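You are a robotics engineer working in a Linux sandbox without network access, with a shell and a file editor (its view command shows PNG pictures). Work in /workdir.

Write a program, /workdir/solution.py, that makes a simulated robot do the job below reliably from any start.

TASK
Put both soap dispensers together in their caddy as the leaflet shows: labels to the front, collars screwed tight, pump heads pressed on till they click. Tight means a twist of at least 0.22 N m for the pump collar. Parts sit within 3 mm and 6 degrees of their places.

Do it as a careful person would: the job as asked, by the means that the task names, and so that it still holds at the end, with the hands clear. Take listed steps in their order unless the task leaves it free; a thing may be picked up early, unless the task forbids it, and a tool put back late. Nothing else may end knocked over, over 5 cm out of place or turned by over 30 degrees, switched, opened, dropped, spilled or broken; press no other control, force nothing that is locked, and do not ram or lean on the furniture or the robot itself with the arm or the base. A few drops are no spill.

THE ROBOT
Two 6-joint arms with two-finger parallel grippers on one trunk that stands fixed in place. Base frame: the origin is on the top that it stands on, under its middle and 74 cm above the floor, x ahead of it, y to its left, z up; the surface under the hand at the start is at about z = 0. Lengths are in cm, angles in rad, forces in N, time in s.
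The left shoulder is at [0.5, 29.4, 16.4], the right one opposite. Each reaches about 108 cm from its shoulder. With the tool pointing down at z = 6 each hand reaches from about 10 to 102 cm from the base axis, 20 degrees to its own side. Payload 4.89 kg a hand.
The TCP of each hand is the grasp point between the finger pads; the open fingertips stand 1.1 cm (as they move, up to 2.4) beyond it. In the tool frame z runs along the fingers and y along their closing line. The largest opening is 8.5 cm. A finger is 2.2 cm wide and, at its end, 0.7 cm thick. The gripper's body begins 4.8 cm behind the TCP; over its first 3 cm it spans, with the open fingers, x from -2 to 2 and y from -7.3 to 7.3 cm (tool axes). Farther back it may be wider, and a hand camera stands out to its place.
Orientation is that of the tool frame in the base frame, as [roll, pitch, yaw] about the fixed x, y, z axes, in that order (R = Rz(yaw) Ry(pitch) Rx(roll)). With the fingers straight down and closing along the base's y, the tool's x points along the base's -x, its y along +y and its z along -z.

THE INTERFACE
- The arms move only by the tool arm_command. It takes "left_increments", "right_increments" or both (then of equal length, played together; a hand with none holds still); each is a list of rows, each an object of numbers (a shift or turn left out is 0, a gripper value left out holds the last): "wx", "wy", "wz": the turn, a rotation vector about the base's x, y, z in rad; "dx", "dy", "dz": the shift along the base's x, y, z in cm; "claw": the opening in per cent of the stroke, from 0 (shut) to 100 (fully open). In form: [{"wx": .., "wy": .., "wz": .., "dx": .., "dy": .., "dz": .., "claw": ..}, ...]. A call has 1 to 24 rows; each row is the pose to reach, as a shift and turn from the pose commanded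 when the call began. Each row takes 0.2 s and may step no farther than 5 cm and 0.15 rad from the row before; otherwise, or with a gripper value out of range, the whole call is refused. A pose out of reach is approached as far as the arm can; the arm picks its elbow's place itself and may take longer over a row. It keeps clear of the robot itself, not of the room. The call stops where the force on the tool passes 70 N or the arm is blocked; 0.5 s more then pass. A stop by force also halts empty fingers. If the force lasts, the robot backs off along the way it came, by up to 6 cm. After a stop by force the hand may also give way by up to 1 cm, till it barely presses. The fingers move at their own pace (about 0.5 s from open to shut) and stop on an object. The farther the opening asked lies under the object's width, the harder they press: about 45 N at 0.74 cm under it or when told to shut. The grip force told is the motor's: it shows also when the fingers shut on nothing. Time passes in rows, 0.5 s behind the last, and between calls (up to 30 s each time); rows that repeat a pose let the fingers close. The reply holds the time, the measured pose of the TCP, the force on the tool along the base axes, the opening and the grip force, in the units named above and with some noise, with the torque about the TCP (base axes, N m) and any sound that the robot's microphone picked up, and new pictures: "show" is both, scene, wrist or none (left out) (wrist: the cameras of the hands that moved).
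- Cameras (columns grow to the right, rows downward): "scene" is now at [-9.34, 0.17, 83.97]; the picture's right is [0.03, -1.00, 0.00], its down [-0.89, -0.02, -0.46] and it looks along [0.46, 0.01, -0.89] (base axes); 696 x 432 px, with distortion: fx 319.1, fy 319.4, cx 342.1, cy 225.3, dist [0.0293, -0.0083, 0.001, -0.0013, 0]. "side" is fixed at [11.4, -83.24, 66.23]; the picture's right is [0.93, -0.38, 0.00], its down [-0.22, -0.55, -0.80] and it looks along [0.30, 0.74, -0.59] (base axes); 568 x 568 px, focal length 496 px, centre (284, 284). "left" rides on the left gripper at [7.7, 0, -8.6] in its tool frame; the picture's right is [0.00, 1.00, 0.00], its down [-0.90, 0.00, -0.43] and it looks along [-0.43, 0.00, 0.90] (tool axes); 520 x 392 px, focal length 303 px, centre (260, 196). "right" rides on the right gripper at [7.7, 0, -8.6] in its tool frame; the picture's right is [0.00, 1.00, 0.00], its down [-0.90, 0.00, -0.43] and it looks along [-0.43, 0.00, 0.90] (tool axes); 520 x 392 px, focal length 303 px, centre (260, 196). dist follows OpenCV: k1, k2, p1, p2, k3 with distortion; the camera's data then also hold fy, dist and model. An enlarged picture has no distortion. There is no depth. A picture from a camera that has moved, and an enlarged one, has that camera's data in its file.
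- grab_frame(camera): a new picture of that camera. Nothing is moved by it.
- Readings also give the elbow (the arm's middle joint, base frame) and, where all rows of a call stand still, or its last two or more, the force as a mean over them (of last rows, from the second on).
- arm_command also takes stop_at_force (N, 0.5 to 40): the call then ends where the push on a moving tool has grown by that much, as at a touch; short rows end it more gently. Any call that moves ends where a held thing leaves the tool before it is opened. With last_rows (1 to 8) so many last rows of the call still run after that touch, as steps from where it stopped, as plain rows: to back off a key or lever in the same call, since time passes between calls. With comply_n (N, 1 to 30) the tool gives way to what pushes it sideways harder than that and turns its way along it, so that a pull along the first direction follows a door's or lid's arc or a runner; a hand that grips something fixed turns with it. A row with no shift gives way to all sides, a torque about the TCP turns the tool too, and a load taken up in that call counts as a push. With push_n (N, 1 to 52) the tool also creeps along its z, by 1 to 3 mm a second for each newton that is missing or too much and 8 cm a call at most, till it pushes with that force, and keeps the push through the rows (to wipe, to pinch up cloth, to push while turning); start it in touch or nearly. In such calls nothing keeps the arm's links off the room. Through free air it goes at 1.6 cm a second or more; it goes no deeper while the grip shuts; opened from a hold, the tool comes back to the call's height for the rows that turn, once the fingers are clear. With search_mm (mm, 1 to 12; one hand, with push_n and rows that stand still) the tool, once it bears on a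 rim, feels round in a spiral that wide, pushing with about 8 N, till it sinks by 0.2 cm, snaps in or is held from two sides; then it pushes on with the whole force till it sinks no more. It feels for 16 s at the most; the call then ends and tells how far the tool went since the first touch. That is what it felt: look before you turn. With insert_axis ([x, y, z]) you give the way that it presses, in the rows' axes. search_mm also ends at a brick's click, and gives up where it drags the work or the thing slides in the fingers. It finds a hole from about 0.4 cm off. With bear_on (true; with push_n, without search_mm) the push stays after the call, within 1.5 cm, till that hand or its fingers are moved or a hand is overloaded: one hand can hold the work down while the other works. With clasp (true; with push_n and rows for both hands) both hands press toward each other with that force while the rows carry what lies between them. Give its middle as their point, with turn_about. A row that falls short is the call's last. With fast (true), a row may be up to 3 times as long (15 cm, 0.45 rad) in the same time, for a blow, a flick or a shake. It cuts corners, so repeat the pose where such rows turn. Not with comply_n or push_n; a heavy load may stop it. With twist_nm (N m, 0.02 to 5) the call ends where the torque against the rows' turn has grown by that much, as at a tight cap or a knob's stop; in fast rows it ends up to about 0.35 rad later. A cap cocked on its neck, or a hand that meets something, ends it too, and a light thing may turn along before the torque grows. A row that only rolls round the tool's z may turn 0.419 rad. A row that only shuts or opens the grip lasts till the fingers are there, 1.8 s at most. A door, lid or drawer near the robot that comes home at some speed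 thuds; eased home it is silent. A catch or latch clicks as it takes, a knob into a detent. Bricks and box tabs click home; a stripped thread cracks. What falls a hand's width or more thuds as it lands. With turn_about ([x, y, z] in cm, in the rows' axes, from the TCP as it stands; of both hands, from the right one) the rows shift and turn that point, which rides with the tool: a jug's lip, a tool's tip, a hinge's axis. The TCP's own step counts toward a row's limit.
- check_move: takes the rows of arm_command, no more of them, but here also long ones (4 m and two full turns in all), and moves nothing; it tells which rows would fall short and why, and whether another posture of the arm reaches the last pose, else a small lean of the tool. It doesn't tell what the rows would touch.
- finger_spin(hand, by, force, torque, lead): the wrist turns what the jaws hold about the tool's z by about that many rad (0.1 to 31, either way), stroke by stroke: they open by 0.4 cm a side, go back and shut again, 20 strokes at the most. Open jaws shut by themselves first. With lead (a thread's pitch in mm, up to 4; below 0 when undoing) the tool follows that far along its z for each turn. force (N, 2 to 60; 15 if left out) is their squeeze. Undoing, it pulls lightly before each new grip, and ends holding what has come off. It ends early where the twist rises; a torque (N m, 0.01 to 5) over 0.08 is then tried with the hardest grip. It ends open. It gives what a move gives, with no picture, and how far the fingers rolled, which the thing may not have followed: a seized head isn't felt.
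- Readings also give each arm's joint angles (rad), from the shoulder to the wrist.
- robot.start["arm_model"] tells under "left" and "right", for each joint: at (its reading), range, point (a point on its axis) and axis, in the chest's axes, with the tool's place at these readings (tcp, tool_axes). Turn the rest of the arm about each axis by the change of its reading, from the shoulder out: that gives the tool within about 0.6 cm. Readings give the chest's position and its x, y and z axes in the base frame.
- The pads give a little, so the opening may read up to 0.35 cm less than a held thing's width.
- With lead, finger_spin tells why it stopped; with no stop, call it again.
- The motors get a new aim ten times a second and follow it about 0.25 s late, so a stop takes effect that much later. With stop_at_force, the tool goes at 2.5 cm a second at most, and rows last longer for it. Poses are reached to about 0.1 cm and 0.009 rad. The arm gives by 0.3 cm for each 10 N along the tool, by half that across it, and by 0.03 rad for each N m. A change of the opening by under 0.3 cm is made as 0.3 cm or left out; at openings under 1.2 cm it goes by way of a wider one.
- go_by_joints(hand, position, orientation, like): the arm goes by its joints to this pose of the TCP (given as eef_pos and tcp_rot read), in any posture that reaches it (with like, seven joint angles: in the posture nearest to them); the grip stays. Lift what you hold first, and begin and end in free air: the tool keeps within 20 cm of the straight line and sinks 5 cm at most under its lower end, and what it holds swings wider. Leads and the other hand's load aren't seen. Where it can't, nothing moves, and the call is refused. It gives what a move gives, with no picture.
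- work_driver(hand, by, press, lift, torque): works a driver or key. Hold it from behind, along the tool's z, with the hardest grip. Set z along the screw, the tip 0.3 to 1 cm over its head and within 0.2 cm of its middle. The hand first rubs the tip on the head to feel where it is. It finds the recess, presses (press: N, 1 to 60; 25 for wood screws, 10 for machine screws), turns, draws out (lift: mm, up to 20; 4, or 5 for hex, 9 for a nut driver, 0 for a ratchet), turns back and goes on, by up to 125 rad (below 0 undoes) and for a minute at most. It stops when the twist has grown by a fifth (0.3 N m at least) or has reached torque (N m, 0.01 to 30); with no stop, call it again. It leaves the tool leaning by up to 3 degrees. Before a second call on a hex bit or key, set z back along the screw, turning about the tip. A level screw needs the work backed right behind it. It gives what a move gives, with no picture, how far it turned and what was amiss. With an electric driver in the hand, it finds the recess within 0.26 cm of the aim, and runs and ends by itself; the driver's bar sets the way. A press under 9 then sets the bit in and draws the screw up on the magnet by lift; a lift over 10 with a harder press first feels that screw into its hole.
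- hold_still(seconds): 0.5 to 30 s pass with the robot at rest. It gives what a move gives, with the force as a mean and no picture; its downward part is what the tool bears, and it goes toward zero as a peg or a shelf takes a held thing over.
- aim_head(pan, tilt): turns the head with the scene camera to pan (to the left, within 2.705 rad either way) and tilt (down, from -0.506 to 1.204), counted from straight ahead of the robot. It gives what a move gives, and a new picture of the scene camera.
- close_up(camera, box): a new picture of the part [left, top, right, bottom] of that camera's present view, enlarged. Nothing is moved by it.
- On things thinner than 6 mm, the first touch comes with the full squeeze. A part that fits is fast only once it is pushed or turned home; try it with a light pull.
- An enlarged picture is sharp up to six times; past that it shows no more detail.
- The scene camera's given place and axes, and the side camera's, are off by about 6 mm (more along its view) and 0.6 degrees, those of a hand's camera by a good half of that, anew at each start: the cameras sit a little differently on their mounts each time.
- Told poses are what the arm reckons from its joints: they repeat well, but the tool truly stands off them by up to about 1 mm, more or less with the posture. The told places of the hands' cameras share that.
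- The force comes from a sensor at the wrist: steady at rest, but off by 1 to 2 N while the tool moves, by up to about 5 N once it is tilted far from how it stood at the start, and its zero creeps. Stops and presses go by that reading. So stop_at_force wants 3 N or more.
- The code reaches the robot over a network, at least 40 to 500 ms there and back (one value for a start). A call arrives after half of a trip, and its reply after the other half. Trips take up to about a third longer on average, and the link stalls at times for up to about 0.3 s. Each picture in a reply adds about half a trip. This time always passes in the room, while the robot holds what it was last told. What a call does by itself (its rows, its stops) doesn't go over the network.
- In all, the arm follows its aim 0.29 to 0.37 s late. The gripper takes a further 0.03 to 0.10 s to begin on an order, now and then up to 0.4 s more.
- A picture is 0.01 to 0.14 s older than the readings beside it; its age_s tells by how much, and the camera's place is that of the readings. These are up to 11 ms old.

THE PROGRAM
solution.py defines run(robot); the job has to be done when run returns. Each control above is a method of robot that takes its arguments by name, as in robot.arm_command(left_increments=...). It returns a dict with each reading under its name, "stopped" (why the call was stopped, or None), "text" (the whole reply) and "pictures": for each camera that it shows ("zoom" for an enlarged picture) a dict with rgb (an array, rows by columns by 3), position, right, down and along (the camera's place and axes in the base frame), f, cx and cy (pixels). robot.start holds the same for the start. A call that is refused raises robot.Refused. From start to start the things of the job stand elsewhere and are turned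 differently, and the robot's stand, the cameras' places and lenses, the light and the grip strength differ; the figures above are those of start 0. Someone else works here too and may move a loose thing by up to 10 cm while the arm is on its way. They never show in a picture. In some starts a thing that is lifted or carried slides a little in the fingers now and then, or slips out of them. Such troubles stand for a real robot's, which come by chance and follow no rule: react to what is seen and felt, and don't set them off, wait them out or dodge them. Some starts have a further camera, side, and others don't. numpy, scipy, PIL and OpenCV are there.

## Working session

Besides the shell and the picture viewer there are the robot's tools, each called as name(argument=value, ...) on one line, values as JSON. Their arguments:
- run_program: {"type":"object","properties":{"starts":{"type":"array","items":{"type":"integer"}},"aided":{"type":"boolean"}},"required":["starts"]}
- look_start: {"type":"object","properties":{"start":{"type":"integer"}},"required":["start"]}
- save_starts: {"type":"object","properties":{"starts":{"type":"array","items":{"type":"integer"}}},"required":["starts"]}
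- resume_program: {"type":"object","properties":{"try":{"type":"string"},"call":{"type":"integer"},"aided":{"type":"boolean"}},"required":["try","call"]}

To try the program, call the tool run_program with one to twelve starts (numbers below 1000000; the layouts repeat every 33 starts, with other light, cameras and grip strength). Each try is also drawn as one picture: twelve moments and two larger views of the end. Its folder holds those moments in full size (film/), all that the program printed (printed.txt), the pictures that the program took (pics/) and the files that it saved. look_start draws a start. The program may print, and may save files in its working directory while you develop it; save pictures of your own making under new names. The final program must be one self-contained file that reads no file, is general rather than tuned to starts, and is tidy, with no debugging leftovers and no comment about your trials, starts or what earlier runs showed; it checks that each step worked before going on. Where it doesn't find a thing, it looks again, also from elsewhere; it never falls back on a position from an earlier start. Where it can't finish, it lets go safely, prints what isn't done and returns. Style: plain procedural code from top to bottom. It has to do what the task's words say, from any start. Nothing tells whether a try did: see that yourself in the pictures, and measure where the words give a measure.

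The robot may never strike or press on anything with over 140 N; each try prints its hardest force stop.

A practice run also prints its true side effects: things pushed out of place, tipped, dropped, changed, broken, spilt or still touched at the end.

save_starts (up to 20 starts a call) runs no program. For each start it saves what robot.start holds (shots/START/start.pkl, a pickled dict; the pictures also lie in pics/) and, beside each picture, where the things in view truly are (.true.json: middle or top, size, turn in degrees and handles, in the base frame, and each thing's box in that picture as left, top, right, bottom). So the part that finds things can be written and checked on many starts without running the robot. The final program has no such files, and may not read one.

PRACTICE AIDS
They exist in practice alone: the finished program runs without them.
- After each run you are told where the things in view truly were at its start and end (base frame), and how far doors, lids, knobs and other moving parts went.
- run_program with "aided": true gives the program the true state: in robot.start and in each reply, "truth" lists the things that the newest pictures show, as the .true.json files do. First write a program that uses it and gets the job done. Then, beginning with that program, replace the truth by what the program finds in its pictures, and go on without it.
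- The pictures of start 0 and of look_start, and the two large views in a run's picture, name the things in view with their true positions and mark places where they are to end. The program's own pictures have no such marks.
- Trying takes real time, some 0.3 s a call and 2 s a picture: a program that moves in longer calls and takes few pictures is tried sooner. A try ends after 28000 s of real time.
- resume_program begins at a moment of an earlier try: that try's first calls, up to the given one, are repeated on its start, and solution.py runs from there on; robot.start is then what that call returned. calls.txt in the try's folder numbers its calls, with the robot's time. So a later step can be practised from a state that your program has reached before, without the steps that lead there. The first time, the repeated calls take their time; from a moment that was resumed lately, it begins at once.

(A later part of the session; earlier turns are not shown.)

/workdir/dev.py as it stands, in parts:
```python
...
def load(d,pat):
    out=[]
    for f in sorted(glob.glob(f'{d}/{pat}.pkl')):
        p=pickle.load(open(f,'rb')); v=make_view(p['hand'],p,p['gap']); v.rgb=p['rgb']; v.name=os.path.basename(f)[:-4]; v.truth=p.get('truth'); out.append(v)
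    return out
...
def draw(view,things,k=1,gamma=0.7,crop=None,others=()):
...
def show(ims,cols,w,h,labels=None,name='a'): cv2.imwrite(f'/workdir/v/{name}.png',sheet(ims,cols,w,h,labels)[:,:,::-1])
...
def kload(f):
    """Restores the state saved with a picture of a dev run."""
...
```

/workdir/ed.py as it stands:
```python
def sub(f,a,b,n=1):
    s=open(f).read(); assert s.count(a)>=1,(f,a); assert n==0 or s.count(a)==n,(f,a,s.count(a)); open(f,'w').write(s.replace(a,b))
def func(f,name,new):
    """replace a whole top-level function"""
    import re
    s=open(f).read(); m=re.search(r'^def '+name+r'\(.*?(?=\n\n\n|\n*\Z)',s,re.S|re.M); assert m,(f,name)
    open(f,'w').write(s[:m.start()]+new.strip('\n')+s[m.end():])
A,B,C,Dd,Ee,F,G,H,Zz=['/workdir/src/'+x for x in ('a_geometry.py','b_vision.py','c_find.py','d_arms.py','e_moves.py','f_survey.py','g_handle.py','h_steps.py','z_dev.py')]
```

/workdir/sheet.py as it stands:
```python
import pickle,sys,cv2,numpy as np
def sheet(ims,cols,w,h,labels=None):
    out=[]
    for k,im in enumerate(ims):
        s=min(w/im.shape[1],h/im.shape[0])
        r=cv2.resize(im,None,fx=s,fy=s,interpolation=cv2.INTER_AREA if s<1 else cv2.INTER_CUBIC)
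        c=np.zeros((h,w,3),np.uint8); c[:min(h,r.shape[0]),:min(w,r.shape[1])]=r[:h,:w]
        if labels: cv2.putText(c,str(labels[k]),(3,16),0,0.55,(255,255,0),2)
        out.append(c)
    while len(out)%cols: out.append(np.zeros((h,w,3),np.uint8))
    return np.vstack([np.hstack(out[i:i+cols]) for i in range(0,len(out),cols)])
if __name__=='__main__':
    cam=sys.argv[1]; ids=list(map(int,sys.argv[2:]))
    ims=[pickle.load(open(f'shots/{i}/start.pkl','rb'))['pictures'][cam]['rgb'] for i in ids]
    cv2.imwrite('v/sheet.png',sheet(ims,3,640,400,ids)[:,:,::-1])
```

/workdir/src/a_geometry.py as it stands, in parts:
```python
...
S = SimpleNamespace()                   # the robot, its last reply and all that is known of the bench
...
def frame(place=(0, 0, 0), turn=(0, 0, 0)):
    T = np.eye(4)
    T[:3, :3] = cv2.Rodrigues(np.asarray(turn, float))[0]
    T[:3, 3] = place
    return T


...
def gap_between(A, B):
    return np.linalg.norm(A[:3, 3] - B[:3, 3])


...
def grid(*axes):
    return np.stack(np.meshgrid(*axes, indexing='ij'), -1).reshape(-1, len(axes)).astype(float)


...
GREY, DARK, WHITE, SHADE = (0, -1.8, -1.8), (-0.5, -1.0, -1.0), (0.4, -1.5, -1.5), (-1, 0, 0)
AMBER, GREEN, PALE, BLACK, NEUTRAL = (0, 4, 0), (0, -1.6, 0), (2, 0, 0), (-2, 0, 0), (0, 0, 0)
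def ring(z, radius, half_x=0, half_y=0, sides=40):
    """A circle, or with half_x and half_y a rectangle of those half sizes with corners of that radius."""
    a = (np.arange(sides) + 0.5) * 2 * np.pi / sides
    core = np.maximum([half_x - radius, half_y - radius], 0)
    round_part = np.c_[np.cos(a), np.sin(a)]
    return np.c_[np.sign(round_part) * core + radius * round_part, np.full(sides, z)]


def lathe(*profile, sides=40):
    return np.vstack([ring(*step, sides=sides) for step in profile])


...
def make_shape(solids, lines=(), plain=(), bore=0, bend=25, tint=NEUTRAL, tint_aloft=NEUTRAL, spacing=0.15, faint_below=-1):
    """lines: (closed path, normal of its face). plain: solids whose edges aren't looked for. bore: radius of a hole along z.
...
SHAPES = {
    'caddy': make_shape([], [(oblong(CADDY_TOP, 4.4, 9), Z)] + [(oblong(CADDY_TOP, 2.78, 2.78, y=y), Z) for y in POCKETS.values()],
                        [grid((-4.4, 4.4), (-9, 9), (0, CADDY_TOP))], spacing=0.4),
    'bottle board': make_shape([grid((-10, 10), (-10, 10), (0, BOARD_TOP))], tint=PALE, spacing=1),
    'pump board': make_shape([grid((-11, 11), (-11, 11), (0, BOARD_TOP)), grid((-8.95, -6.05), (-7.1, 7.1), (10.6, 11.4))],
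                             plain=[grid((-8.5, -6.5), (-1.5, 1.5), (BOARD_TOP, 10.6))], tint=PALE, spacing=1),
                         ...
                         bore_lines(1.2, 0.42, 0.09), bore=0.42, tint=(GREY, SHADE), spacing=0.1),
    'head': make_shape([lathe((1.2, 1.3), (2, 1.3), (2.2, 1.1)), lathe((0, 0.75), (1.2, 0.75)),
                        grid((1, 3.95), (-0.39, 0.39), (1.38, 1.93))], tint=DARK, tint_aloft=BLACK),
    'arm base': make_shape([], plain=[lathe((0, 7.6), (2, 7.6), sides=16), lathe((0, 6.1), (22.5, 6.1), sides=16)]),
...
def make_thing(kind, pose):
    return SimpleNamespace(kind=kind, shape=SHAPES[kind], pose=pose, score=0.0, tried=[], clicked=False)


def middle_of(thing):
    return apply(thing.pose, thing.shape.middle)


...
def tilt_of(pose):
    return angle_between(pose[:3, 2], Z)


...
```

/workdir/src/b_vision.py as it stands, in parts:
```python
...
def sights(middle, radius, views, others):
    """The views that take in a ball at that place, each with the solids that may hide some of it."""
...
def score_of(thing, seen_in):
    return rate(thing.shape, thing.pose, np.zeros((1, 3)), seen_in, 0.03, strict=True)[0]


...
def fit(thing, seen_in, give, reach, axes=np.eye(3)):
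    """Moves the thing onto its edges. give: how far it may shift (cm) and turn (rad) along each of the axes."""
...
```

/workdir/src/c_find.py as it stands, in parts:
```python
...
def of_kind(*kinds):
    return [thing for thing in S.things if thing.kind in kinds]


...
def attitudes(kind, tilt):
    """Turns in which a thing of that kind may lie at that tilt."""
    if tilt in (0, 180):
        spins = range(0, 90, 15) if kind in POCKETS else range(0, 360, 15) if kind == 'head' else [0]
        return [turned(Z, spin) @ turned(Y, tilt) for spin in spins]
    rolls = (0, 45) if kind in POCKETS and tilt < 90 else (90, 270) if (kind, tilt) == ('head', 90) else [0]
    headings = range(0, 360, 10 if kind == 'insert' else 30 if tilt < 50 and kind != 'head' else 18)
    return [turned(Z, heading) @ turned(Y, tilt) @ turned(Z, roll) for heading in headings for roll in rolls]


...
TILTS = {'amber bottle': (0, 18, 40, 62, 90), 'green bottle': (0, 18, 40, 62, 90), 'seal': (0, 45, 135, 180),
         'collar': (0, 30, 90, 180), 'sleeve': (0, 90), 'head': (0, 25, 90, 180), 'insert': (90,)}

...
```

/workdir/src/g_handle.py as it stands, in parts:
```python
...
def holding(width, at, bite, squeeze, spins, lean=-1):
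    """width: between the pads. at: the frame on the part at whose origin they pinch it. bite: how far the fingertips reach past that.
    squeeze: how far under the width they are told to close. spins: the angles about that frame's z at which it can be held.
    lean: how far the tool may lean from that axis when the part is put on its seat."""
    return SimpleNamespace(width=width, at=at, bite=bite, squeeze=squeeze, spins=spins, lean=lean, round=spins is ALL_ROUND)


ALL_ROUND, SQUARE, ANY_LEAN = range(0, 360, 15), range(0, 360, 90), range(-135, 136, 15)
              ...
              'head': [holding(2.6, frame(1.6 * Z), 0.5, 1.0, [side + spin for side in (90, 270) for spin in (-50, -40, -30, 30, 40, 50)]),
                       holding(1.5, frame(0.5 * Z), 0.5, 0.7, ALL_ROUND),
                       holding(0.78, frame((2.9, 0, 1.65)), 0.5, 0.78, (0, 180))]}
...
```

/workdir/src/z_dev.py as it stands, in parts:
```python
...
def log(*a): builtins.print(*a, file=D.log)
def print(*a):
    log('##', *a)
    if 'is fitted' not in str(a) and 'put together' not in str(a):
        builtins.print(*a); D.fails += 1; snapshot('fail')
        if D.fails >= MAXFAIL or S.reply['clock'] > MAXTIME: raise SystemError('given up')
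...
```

```bash
cd /workdir && cat > ev.sh <<'EOF'
#!/bin/bash
# ev.sh runs/X [regex of kinds]: compact events
k=${2:-.}
grep -v "^[0-9]* [0-9]*s \|close_up\|grab_frame\|cpu \|mount" $1/log.txt | grep "^##\|=====\|DROP\|$k" | cut -c1-${3:-170}
grep "STOP\|CHECK\|REFUSED" $1/log.txt | grep -v "touch" | cut -c1-220 | head -${4:-5}
EOF
chmod +x ev.sh; for s in 276 283 285; do echo "######## $s"; ./ev.sh runs/027_start$s head | awk '/DROPPED insert/{c=1} c' | head -42; done
```

```text
######## 276
DROPPED insert from 17.7 [ 43.5  -19.61  32.04]
     head 0.25 at[35.64 -8.14  1.  ] tilt0.0 yaw180 err[-0.08 -0.03  0.2 ] truetilt18 dyaw3
     head 0.21 at[ 34.15 -21.39   3.2 ] tilt180.0 yaw162 err[-0.02 -0.28  0.2 ] truetilt69 dyaw-27
    spare head 0.14 at[ 70.15 -57.92   1.38] tilt92.3 yaw-36 err[ 37.69 -38.88  -0.58] truetilt69 dyaw135
TRUTH pump head [34.4 -8.1  1.9] 18
TRUTH pump head [ 32.9 -20.7   1.9] 69
===== RECOVER head [180]
    recognise head 0.20 at[ 34.65 -20.37   1.8 ] tilt69.5 yaw159 err[ 0.1  -0.15  0.06] truetilt69 dyaw-30
## the head is not where it was seen
    recognise head 0.01 at[ 70.16 -58.06   1.32] tilt90.8 yaw-35 err[ 37.73 -39.02  -0.6 ] truetilt69 dyaw136
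## the head is not where it was seen
     head 0.25 at[35.62 -8.15  1.  ] tilt0.0 yaw179 err[-0.11 -0.03  0.2 ] truetilt18 dyaw2
     head 0.19 at[ 34.09 -21.22   3.2 ] tilt180.0 yaw164 err[-0.08 -0.17  0.2 ] truetilt69 dyaw-25
    recognise head 0.12 at[ 34.22 -21.37   3.2 ] tilt180.0 yaw161 err[ 0.07 -0.24  0.2 ] truetilt69 dyaw-28
## the head is not where it was seen
===== RECOVER insert [84]
######## 283
DROPPED insert from 14.4 [ 42.74 -29.68  28.83]
     head 0.28 at[ 33.57 -19.54   1.  ] tilt0.0 yaw-179 err[-0.16  0.04  0.2 ] truetilt18 dyaw-3
     head 0.19 at[ 29.69 -38.38  -0.  ] tilt0.0 yaw112 err[ 0.5   0.15 -0.1 ] truetilt67 dyaw-8
    spare head 0.17 at[25.33 22.68  3.2 ] tilt180.0 yaw-73 err[-6.68 41.01  0.2 ] truetilt18 dyaw103
TRUTH pump head [ 32.4 -19.6   1.9] 18
TRUTH pump head [ 28.7 -37.3   1.2] 67
===== RECOVER head [0]
    recognise head 0.12 at[ 29.67 -38.21  -0.  ] tilt0.0 yaw115 err[ 0.42  0.29 -0.1 ] truetilt67 dyaw-5
## the head is not where it was seen
    recognise head 0.07 at[25.41 22.56  3.2 ] tilt180.0 yaw-72 err[-6.58 40.9   0.2 ] truetilt18 dyaw104
## the head is not where it was seen
     head 0.28 at[ 33.53 -19.53   1.  ] tilt0.0 yaw-179 err[-0.2   0.04  0.2 ] truetilt18 dyaw-3
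     head 0.19 at[ 29.71 -38.33  -0.  ] tilt0.0 yaw113 err[ 0.5   0.19 -0.1 ] truetilt67 dyaw-7
    recognise head 0.11 at[ 29.59 -38.27  -0.  ] tilt0.0 yaw113 err[ 0.38  0.25 -0.1 ] truetilt67 dyaw-7
## the head is not where it was seen
===== RECOVER insert [85]
## the insert is not where it was seen
     head 0.28 at[ 33.55 -19.52   1.  ] tilt0.0 yaw-179 err[-0.17  0.05  0.2 ] truetilt18 dyaw-3
     head 0.20 at[ 29.75 -38.32  -0.  ] tilt0.0 yaw113 err[ 0.54  0.2  -0.1 ] truetilt67 dyaw-7
## the insert cannot be reached
## the insert cannot be reached
######## 285
DROPPED insert from 13.4 [ 43.39 -10.46  27.88]
     head 0.25 at[38.86  0.27  0.9 ] tilt72.8 yaw43 err[-0.13  0.04  0.01] truetilt69 dyaw30
     head 0.19 at[ 32.76 -19.16   2.32] tilt90.6 yaw-178 err[-0.01 -0.11  0.27] truetilt90 dyaw93
    spare head 0.18 at[29.83 36.87  3.2 ] tilt180.0 yaw179 err[-12.19  36.48   1.2 ] truetilt69 dyaw166
    spare head 0.18 at[25.18  9.86  2.2 ] tilt180.0 yaw-103 err[-15.83   8.17   0.2 ] truetilt69 dyaw-116
TRUTH pump head [40.7  0.4  0.9] 69
TRUTH pump head [ 31.4 -18.    2. ] 90
===== RECOVER head [73, 91]
    recognise head 0.35 at[38.84  0.27  0.84] tilt69.7 yaw42 err[-0.15  0.04 -0.01] truetilt69 dyaw29
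    recognise head 0.28 at[38.84  0.27  0.89] tilt70.0 yaw42 err[-0.14  0.03  0.02] truetilt69 dyaw29
    grip [-1.5   0.04  2.56] axis [ 0.97 -0.03 -0.26] head 0.50 at[38.07 -0.32  5.66] tilt69.6 yaw44 err[-0.02 -0.01 -0.  ] truetilt70 dyaw31
    recognise head 0.33 at[18.52  0.21  0.24] tilt18.3 yaw-90 err[ 0.02  0.   -0.04] truetilt18 dyaw-0
    recognise head 0.32 at[18.53  0.18  0.23] tilt17.6 yaw-90 err[ 0.03 -0.02 -0.03] truetilt18 dyaw0
    grip [-0.01  0.01  3.28] axis [-0. -0. -1.] head 0.44 at[18.47 -1.03  8.03] tilt17.6 yaw-89 err[-0.02  0.08 -0.02] truetilt16 dyaw2
GOT head 0.44 at[18.47 -1.03  8.03] tilt17.6 yaw-89 err[-0.02  0.08 -0.02] truetilt16 dyaw2
    grip [-0.    0.01  3.27] axis [-0. -0. -1.] head 0.45 at[18.47 -1.03  8.04] tilt17.6 yaw-89 err[-0.02  0.07 -0.02] truetilt16 dyaw2
===== RECOVER head [91]
    recognise head 0.24 at[ 32.71 -19.15   2.35] tilt90.7 yaw178 err[ 0.01 -0.02  0.24] truetilt90 dyaw89
    recognise head 0.22 at[ 32.78 -19.1    2.32] tilt90.7 yaw179 err[0.07 0.02 0.25] truetilt90 dyaw90
## the head is not where it was seen
    recognise head 0.07 at[29.87 36.84  3.2 ] tilt180.0 yaw-175 err[10.65 38.11  1.  ] truetilt0 dyaw-80
## the head is not where it was seen
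    recognise head 0.03 at[25.38  9.65  2.32] tilt171.1 yaw-103 err[7.05 9.87 0.04] truetilt0 dyaw-8
## the head is not where it was seen
===== RECOVER insert [0]
## no clear way was found
## no clear way was found
## no clear way was found
```

```bash
cd /workdir && cat > t_x.py <<'EOF'
import sys; sys.path.insert(0,'/workdir')
from dev import *
import re
ims=[];labs=[]
for d in sorted(glob.glob('runs/027_*')):
    L=open(d+'/log.txt').read().split('\n'); go=False;n=0;c=0
    for l in L:
        if 'RECOVER' in l: go=True;c=0
        if 'close_up' in l: n=int(l.split()[0])
        m=re.match(r'\s+recognise head',l)
        if go and m and c<1 and max(abs(float(x)) for x in re.search(r'err\[(.*?)\]',l).group(1).split())<1.5:
            c+=1
            ims.append(cv2.imread(f'{d}/d/{n:04d}_rec_head.jpg')[:,:,::-1]); labs.append(d[-3:]+f' {n} '+l.split()[2]+' '+re.search(r'tilt[\d.]+',l).group(0)+' '+re.search(r'truetilt\d+',l).group(0))
show(ims,3,520,392,labs)
EOF
OPENBLAS_NUM_THREADS=1 python t_x.py
```

```text
(no output)
```

View /workdir/v/a.png

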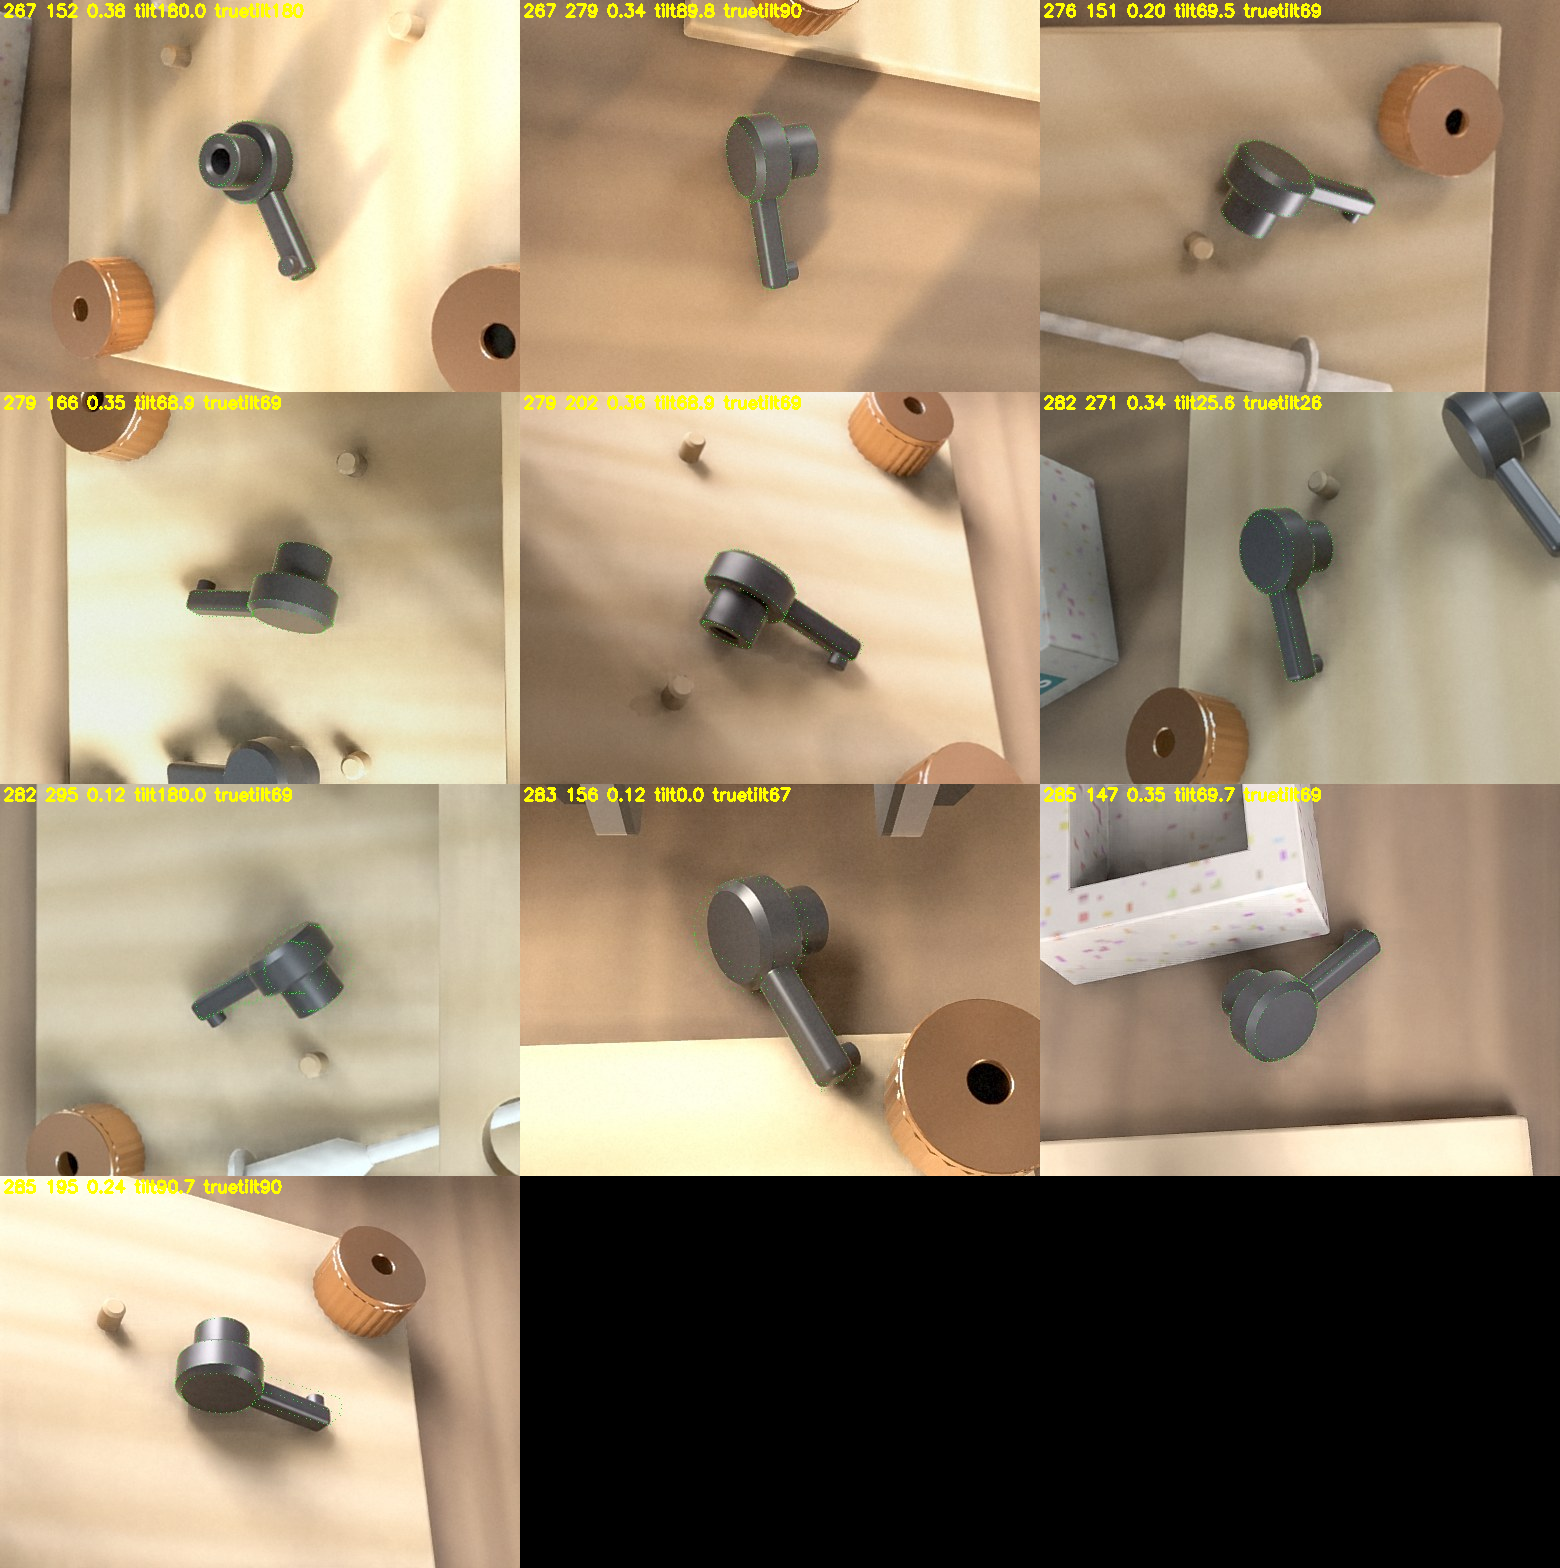

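```bash
cd /workdir && cat > t_head.py <<'EOF'
import sys; sys.path.insert(0,'/workdir')
from dev import *
import re
def data(kind,dirs,cap=99):
    out=[]
    for d in dirs:
        L=open(d+'/log.txt').read().split('\n'); n=0
        for i,l in enumerate(L):
            if 'close_up' in l: n=int(l.split()[0])
            m=re.match(r'\s+recognise '+kind+r' (\S+) at\[(.*?)\] tilt(\S+) .*err\[(.*?)\] truetilt(\d+)',l)
            if m and float(m.group(1))>0.28 and abs(float(m.group(3))-int(m.group(5)))<3:
                nxt=[f for f in sorted(glob.glob(d+'/k/*.pkl')) if int(f[-8:-4])>n][:1]
                if not nxt: continue
                at=np.array(m.group(2).split(),float)
                c=[P for k,P,*_ in pickle.load(open(nxt[0],'rb'))['things'] if k==kind and np.linalg.norm(P[:3,3]-at)<.02]
                if c: out.append((f'{d}/k/{n:04d}.pkl',c[0]))
    return out[:cap]
def prepare(items,kind):
    V=[]
    for f,P in items:
        v=kload(f); others=[t for t in S.things if not(t.kind==kind and gap_between(t.pose,P)<4)]
        V.append((v,P,dict(S.correction),dict(S.mount),sights(P[:3,3],4,[v],others)))
    return V
def total(sh,V,kind,refit_=False):
    sc=[]
    for i,(v,P,c,m,si) in enumerate(V):
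        S.correction,S.mount=c,m; t=make_thing(kind,P.copy()); t.shape=sh
        if refit_: fit(t,si,(.3,.3,.01,.03,.03,.05),.05); V[i]=(v,t.pose,c,m,si)
        sc.append(score_of(t,si))
    return np.array(sc)
if __name__=='__main__':
    items=data('head',sorted(glob.glob('runs/027_*')))
    print(len(items),[round(tilt_of(P)) for f,P in items])
    items=[x for x in items if tilt_of(x[1])>5][:26]+[x for x in items if tilt_of(x[1])<5][:8]
    V=prepare(items,'head')
    def model(p,bend=25):
        noz=np.array([(x,y,p['nz']+z) for x in (1,p['nl']) for y,z,_ in ring(0,p['nr'],p['nw'],p['nh'],sides=12)])
        return make_shape([lathe((p['c0'],p['cr']),(p['c1'],p['cr']),(2.2,p['tr'])),lathe((0,p['kr']),(p['c0'],p['kr'])),noz,lathe((p['s0'],p['sr']),(1.4,p['sr']),sides=12)+p['sx']*X],tint=DARK,tint_aloft=BLACK,bend=bend)
    p=dict(nz=1.65,nl=3.95,nr=.15,nw=.39,nh=.29,c0=1.2,cr=1.3,c1=2.0,tr=1.1,kr=.75,s0=1.1,sr=.22,sx=3.55)
    print('old',total(SHAPES['head'],V,'head').mean().round(3))
    for bend in(25,180): print(bend,total(model(p,bend),V,'head').mean().round(3))
    for rnd in range(3):
        best=total(model(p,180),V,'head',True).mean()
        for k in p:
            for sgn in(1,-1):
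                ok=False
                while True:
                    q=dict(p); q[k]+=sgn*(.03 if rnd==0 else .015); s=total(model(q,180),V,'head').mean()
                    if s>best+.0005: p,best,ok=q,s,True
                    else: break
                if ok: break
        print(round(best,3),{k:round(x,3) for k,x in p.items()},flush=True)
    for bend in(25,50,180): print(bend,np.percentile(total(model(p,bend),V,'head',True),[0,10,50]).round(2))
EOF
OPENBLAS_NUM_THREADS=1 python t_head.py
```

```text
12 [180, 180, 91, 18, 90, 69, 69, 69, 26, 69, 70, 18]
old 0.349
25 0.332
180 0.355
0.416 {'nz': 1.65, 'nl': 3.95, 'nr': 0.12, 'nw': 0.39, 'nh': 0.29, 'c0': 1.2, 'cr': 1.3, 'c1': 2.0, 'tr': 1.1, 'kr': 0.81, 's0': 1.13, 'sr': 0.22, 'sx': 3.55}
0.435 {'nz': 1.65, 'nl': 3.935, 'nr': 0.12, 'nw': 0.39, 'nh': 0.29, 'c0': 1.2, 'cr': 1.3, 'c1': 2.0, 'tr': 1.1, 'kr': 0.81, 's0': 1.13, 'sr': 0.22, 'sx': 3.55}
0.436 {'nz': 1.65, 'nl': 3.935, 'nr': 0.12, 'nw': 0.39, 'nh': 0.29, 'c0': 1.2, 'cr': 1.3, 'c1': 2.0, 'tr': 1.1, 'kr': 0.81, 's0': 1.13, 'sr': 0.22, 'sx': 3.55}
25 [0.23 0.34 0.42]
50 [0.34 0.34 0.44]
180 [0.36 0.38 0.43]
```

```bash
cd /workdir && python - <<'EOF'
from ed import *
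sub(A,"""    'head': make_shape([lathe((1.2, 1.3), (2, 1.3), (2.2, 1.1)), lathe((0, 0.75), (1.2, 0.75)),
                        grid((1, 3.95), (-0.39, 0.39), (1.38, 1.93))], tint=DARK, tint_aloft=BLACK),""",
"""    'head': make_shape([lathe((1.2, 1.3), (2, 1.3), (2.2, 1.1)), lathe((0, 0.8), (1.2, 0.8)), NOZZLE,
                        lathe((1.12, 0.22), (1.4, 0.22), sides=12) + 3.55 * X], bend=180, tint=DARK, tint_aloft=BLACK),""")
sub(A,"MOUTH = ","NOZZLE = lathe((1, 0.12, 0.29, 0.39), (3.94, 0.12, 0.29, 0.39), sides=12)[:, ::-1] + 1.65 * Z\nMOUTH = ")
sub(G,"holding(1.5, frame(0.5 * Z), 0.5, 0.7, ALL_ROUND)","holding(1.6, frame(0.5 * Z), 0.5, 0.7, ALL_ROUND)")
sub(C,"(90, 270) if (kind, tilt) == ('head', 90) else [0]","(76, -76) if kind == 'head' and 45 < tilt else [0]")
sub(C,"'head': (0, 25, 90, 180)","'head': (0, 18, 69, 90, 180)")
EOF
cat > t_x.py <<'EOF'
import sys; sys.path.insert(0,'/workdir')
from dev import *
ims=[]
for f in ['runs/026_start243/k/'+x for x in sorted(os.listdir('runs/026_start243/k'))]:
    p=pickle.load(open(f,'rb'))
    if p['why'].startswith('look<grasp') and len([1 for k,P,s,ft,h in p['things'] if k=='collar' and ft])==2 and p['hand']=='right':
        v=kload(f); b=of_kind('pump board')[0]
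        t=make_thing('pump board',b.pose); t.shape=make_shape([lathe((1,.27),(1.8,.27),sides=12)+(x,y,0) for x,y in((0,4.5),(0,-4.5),(8,8),(8,-8))],spacing=.05)
        ims.append(draw(v,[t],k=1.5))
for f in ['runs/027_start279/k/0202.pkl','runs/027_start285/k/0195.pkl']:
        v=kload(f); b=of_kind('pump board')[0]
        t=make_thing('pump board',b.pose); t.shape=make_shape([lathe((1,.27),(1.8,.27),sides=12)+(x,y,0) for x,y in((0,4.5),(0,-4.5),(8,8),(8,-8))],spacing=.05)
        ims.append(draw(v,[t],k=1.5))
f=sorted(glob.glob('runs/026_start246/k/*.pkl'))
for f in f[::-1]:
    p=pickle.load(open(f,'rb'))
    if 'overview' in p['why'] and p['hand']=='right':
        v=kload(f); b=of_kind('pump board')[0]; t.pose=b.pose; ims.append(draw(v,[],k=4,crop=(middle_of(b)*(1,1,0),26))); 
        if len(ims)>5: break
show(ims[-6:],2,780,588)
EOF
OPENBLAS_NUM_THREADS=1 python t_x.py
```

```text
Traceback (most recent call last):
  File "/workdir/t_x.py", line 18, in <module>
    v=kload(f); b=of_kind('pump board')[0]; t.pose=b.pose; ims.append(draw(v,[],k=4,crop=(middle_of(b)*(1,1,0),26)));
                  ~~~~~~~~~~~~~~~~~~~~~^^^
IndexError: list index out of range
```

View /workdir/v/a.png

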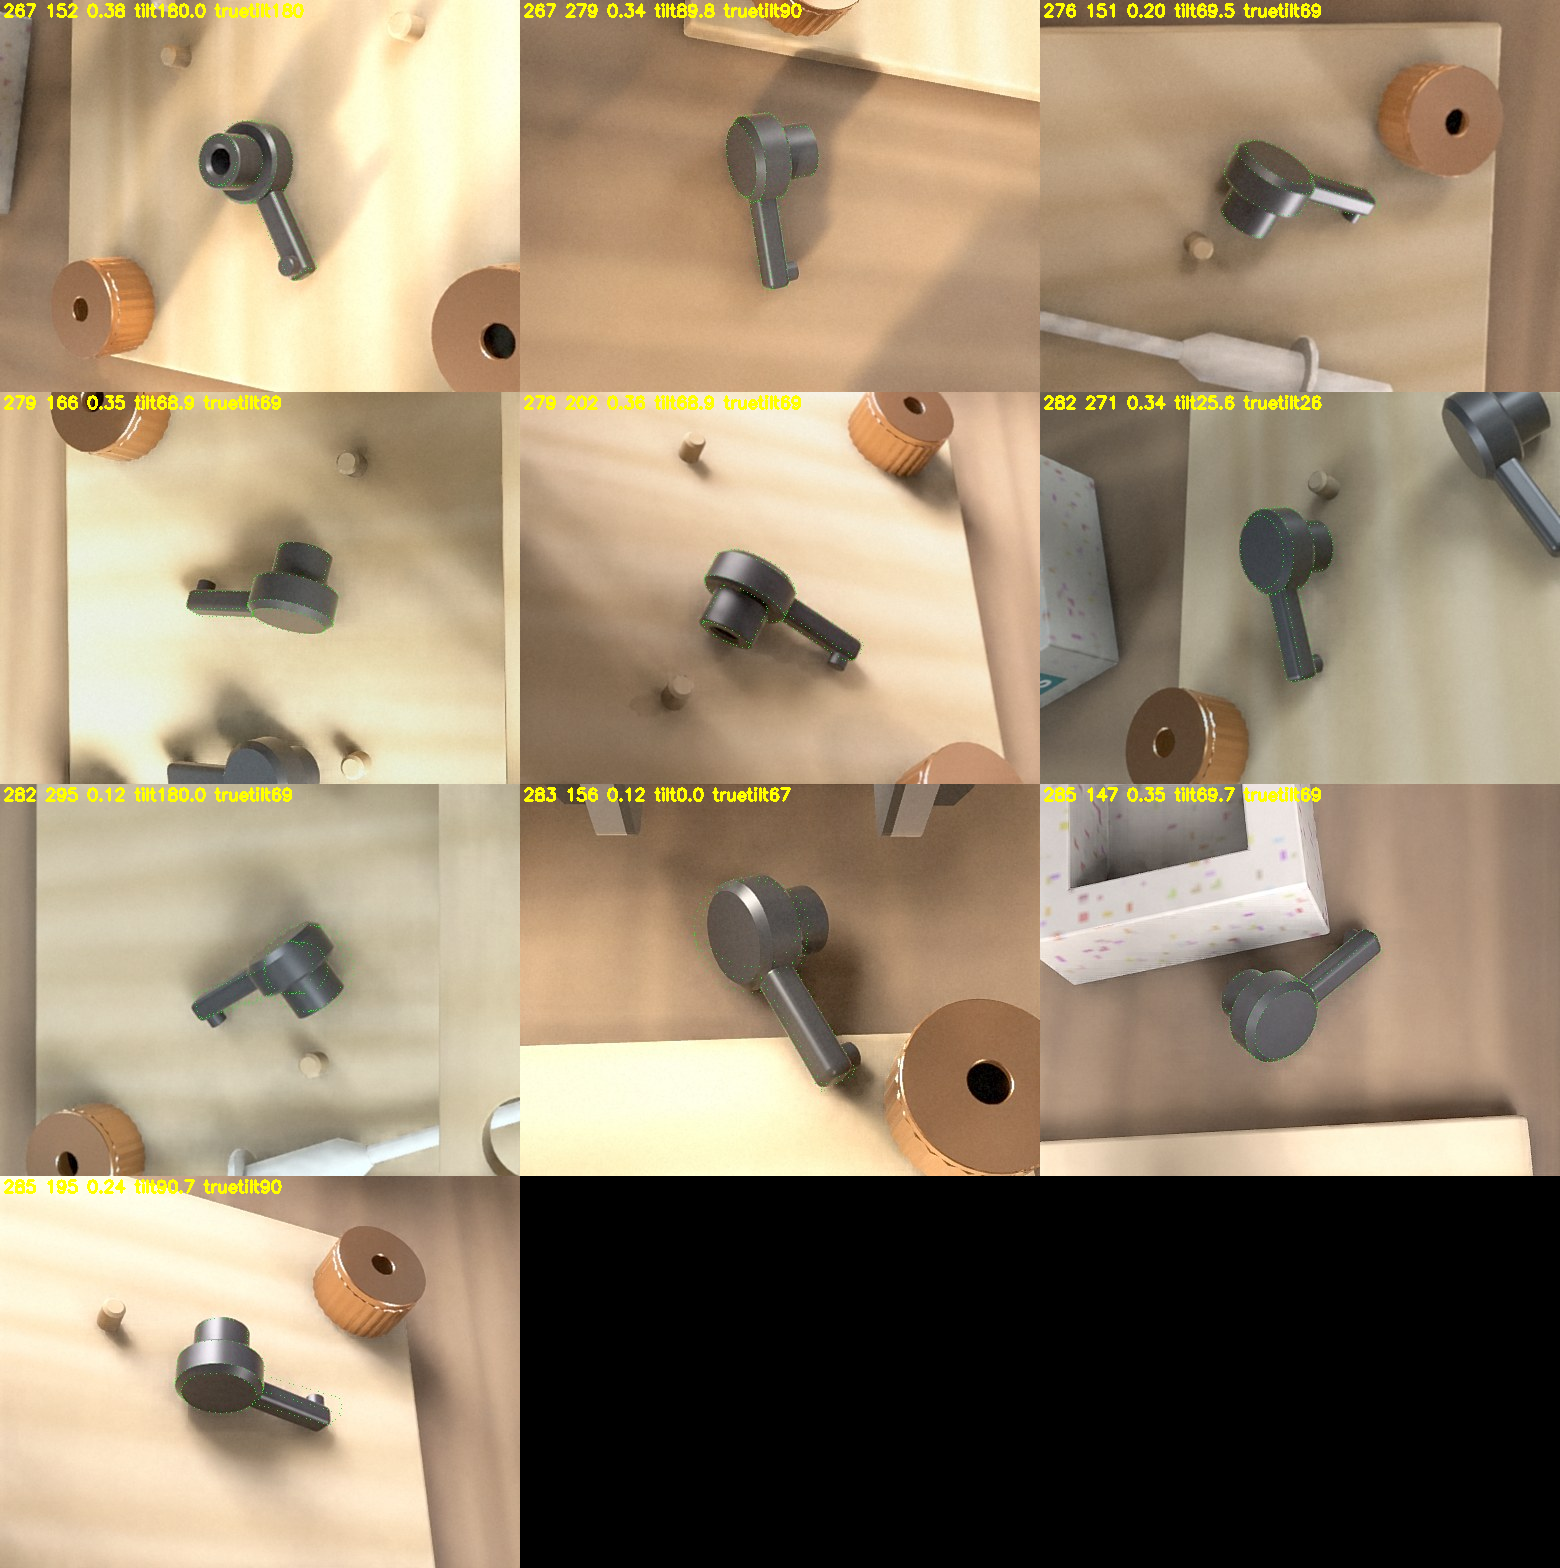

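```bash
cd /workdir && sed -i "s/if 'overview' in p\['why'\] and p\['hand'\]=='right':/if 'overview' in p['why'] and p['hand']=='right' and int(f[-8:-4])>100:/; s/show(ims\[-6:\],2,780,588)/show(ims[-5:-1],2,600,452)/" t_x.py && OPENBLAS_NUM_THREADS=1 python t_x.py
```

```text
(no output)
```

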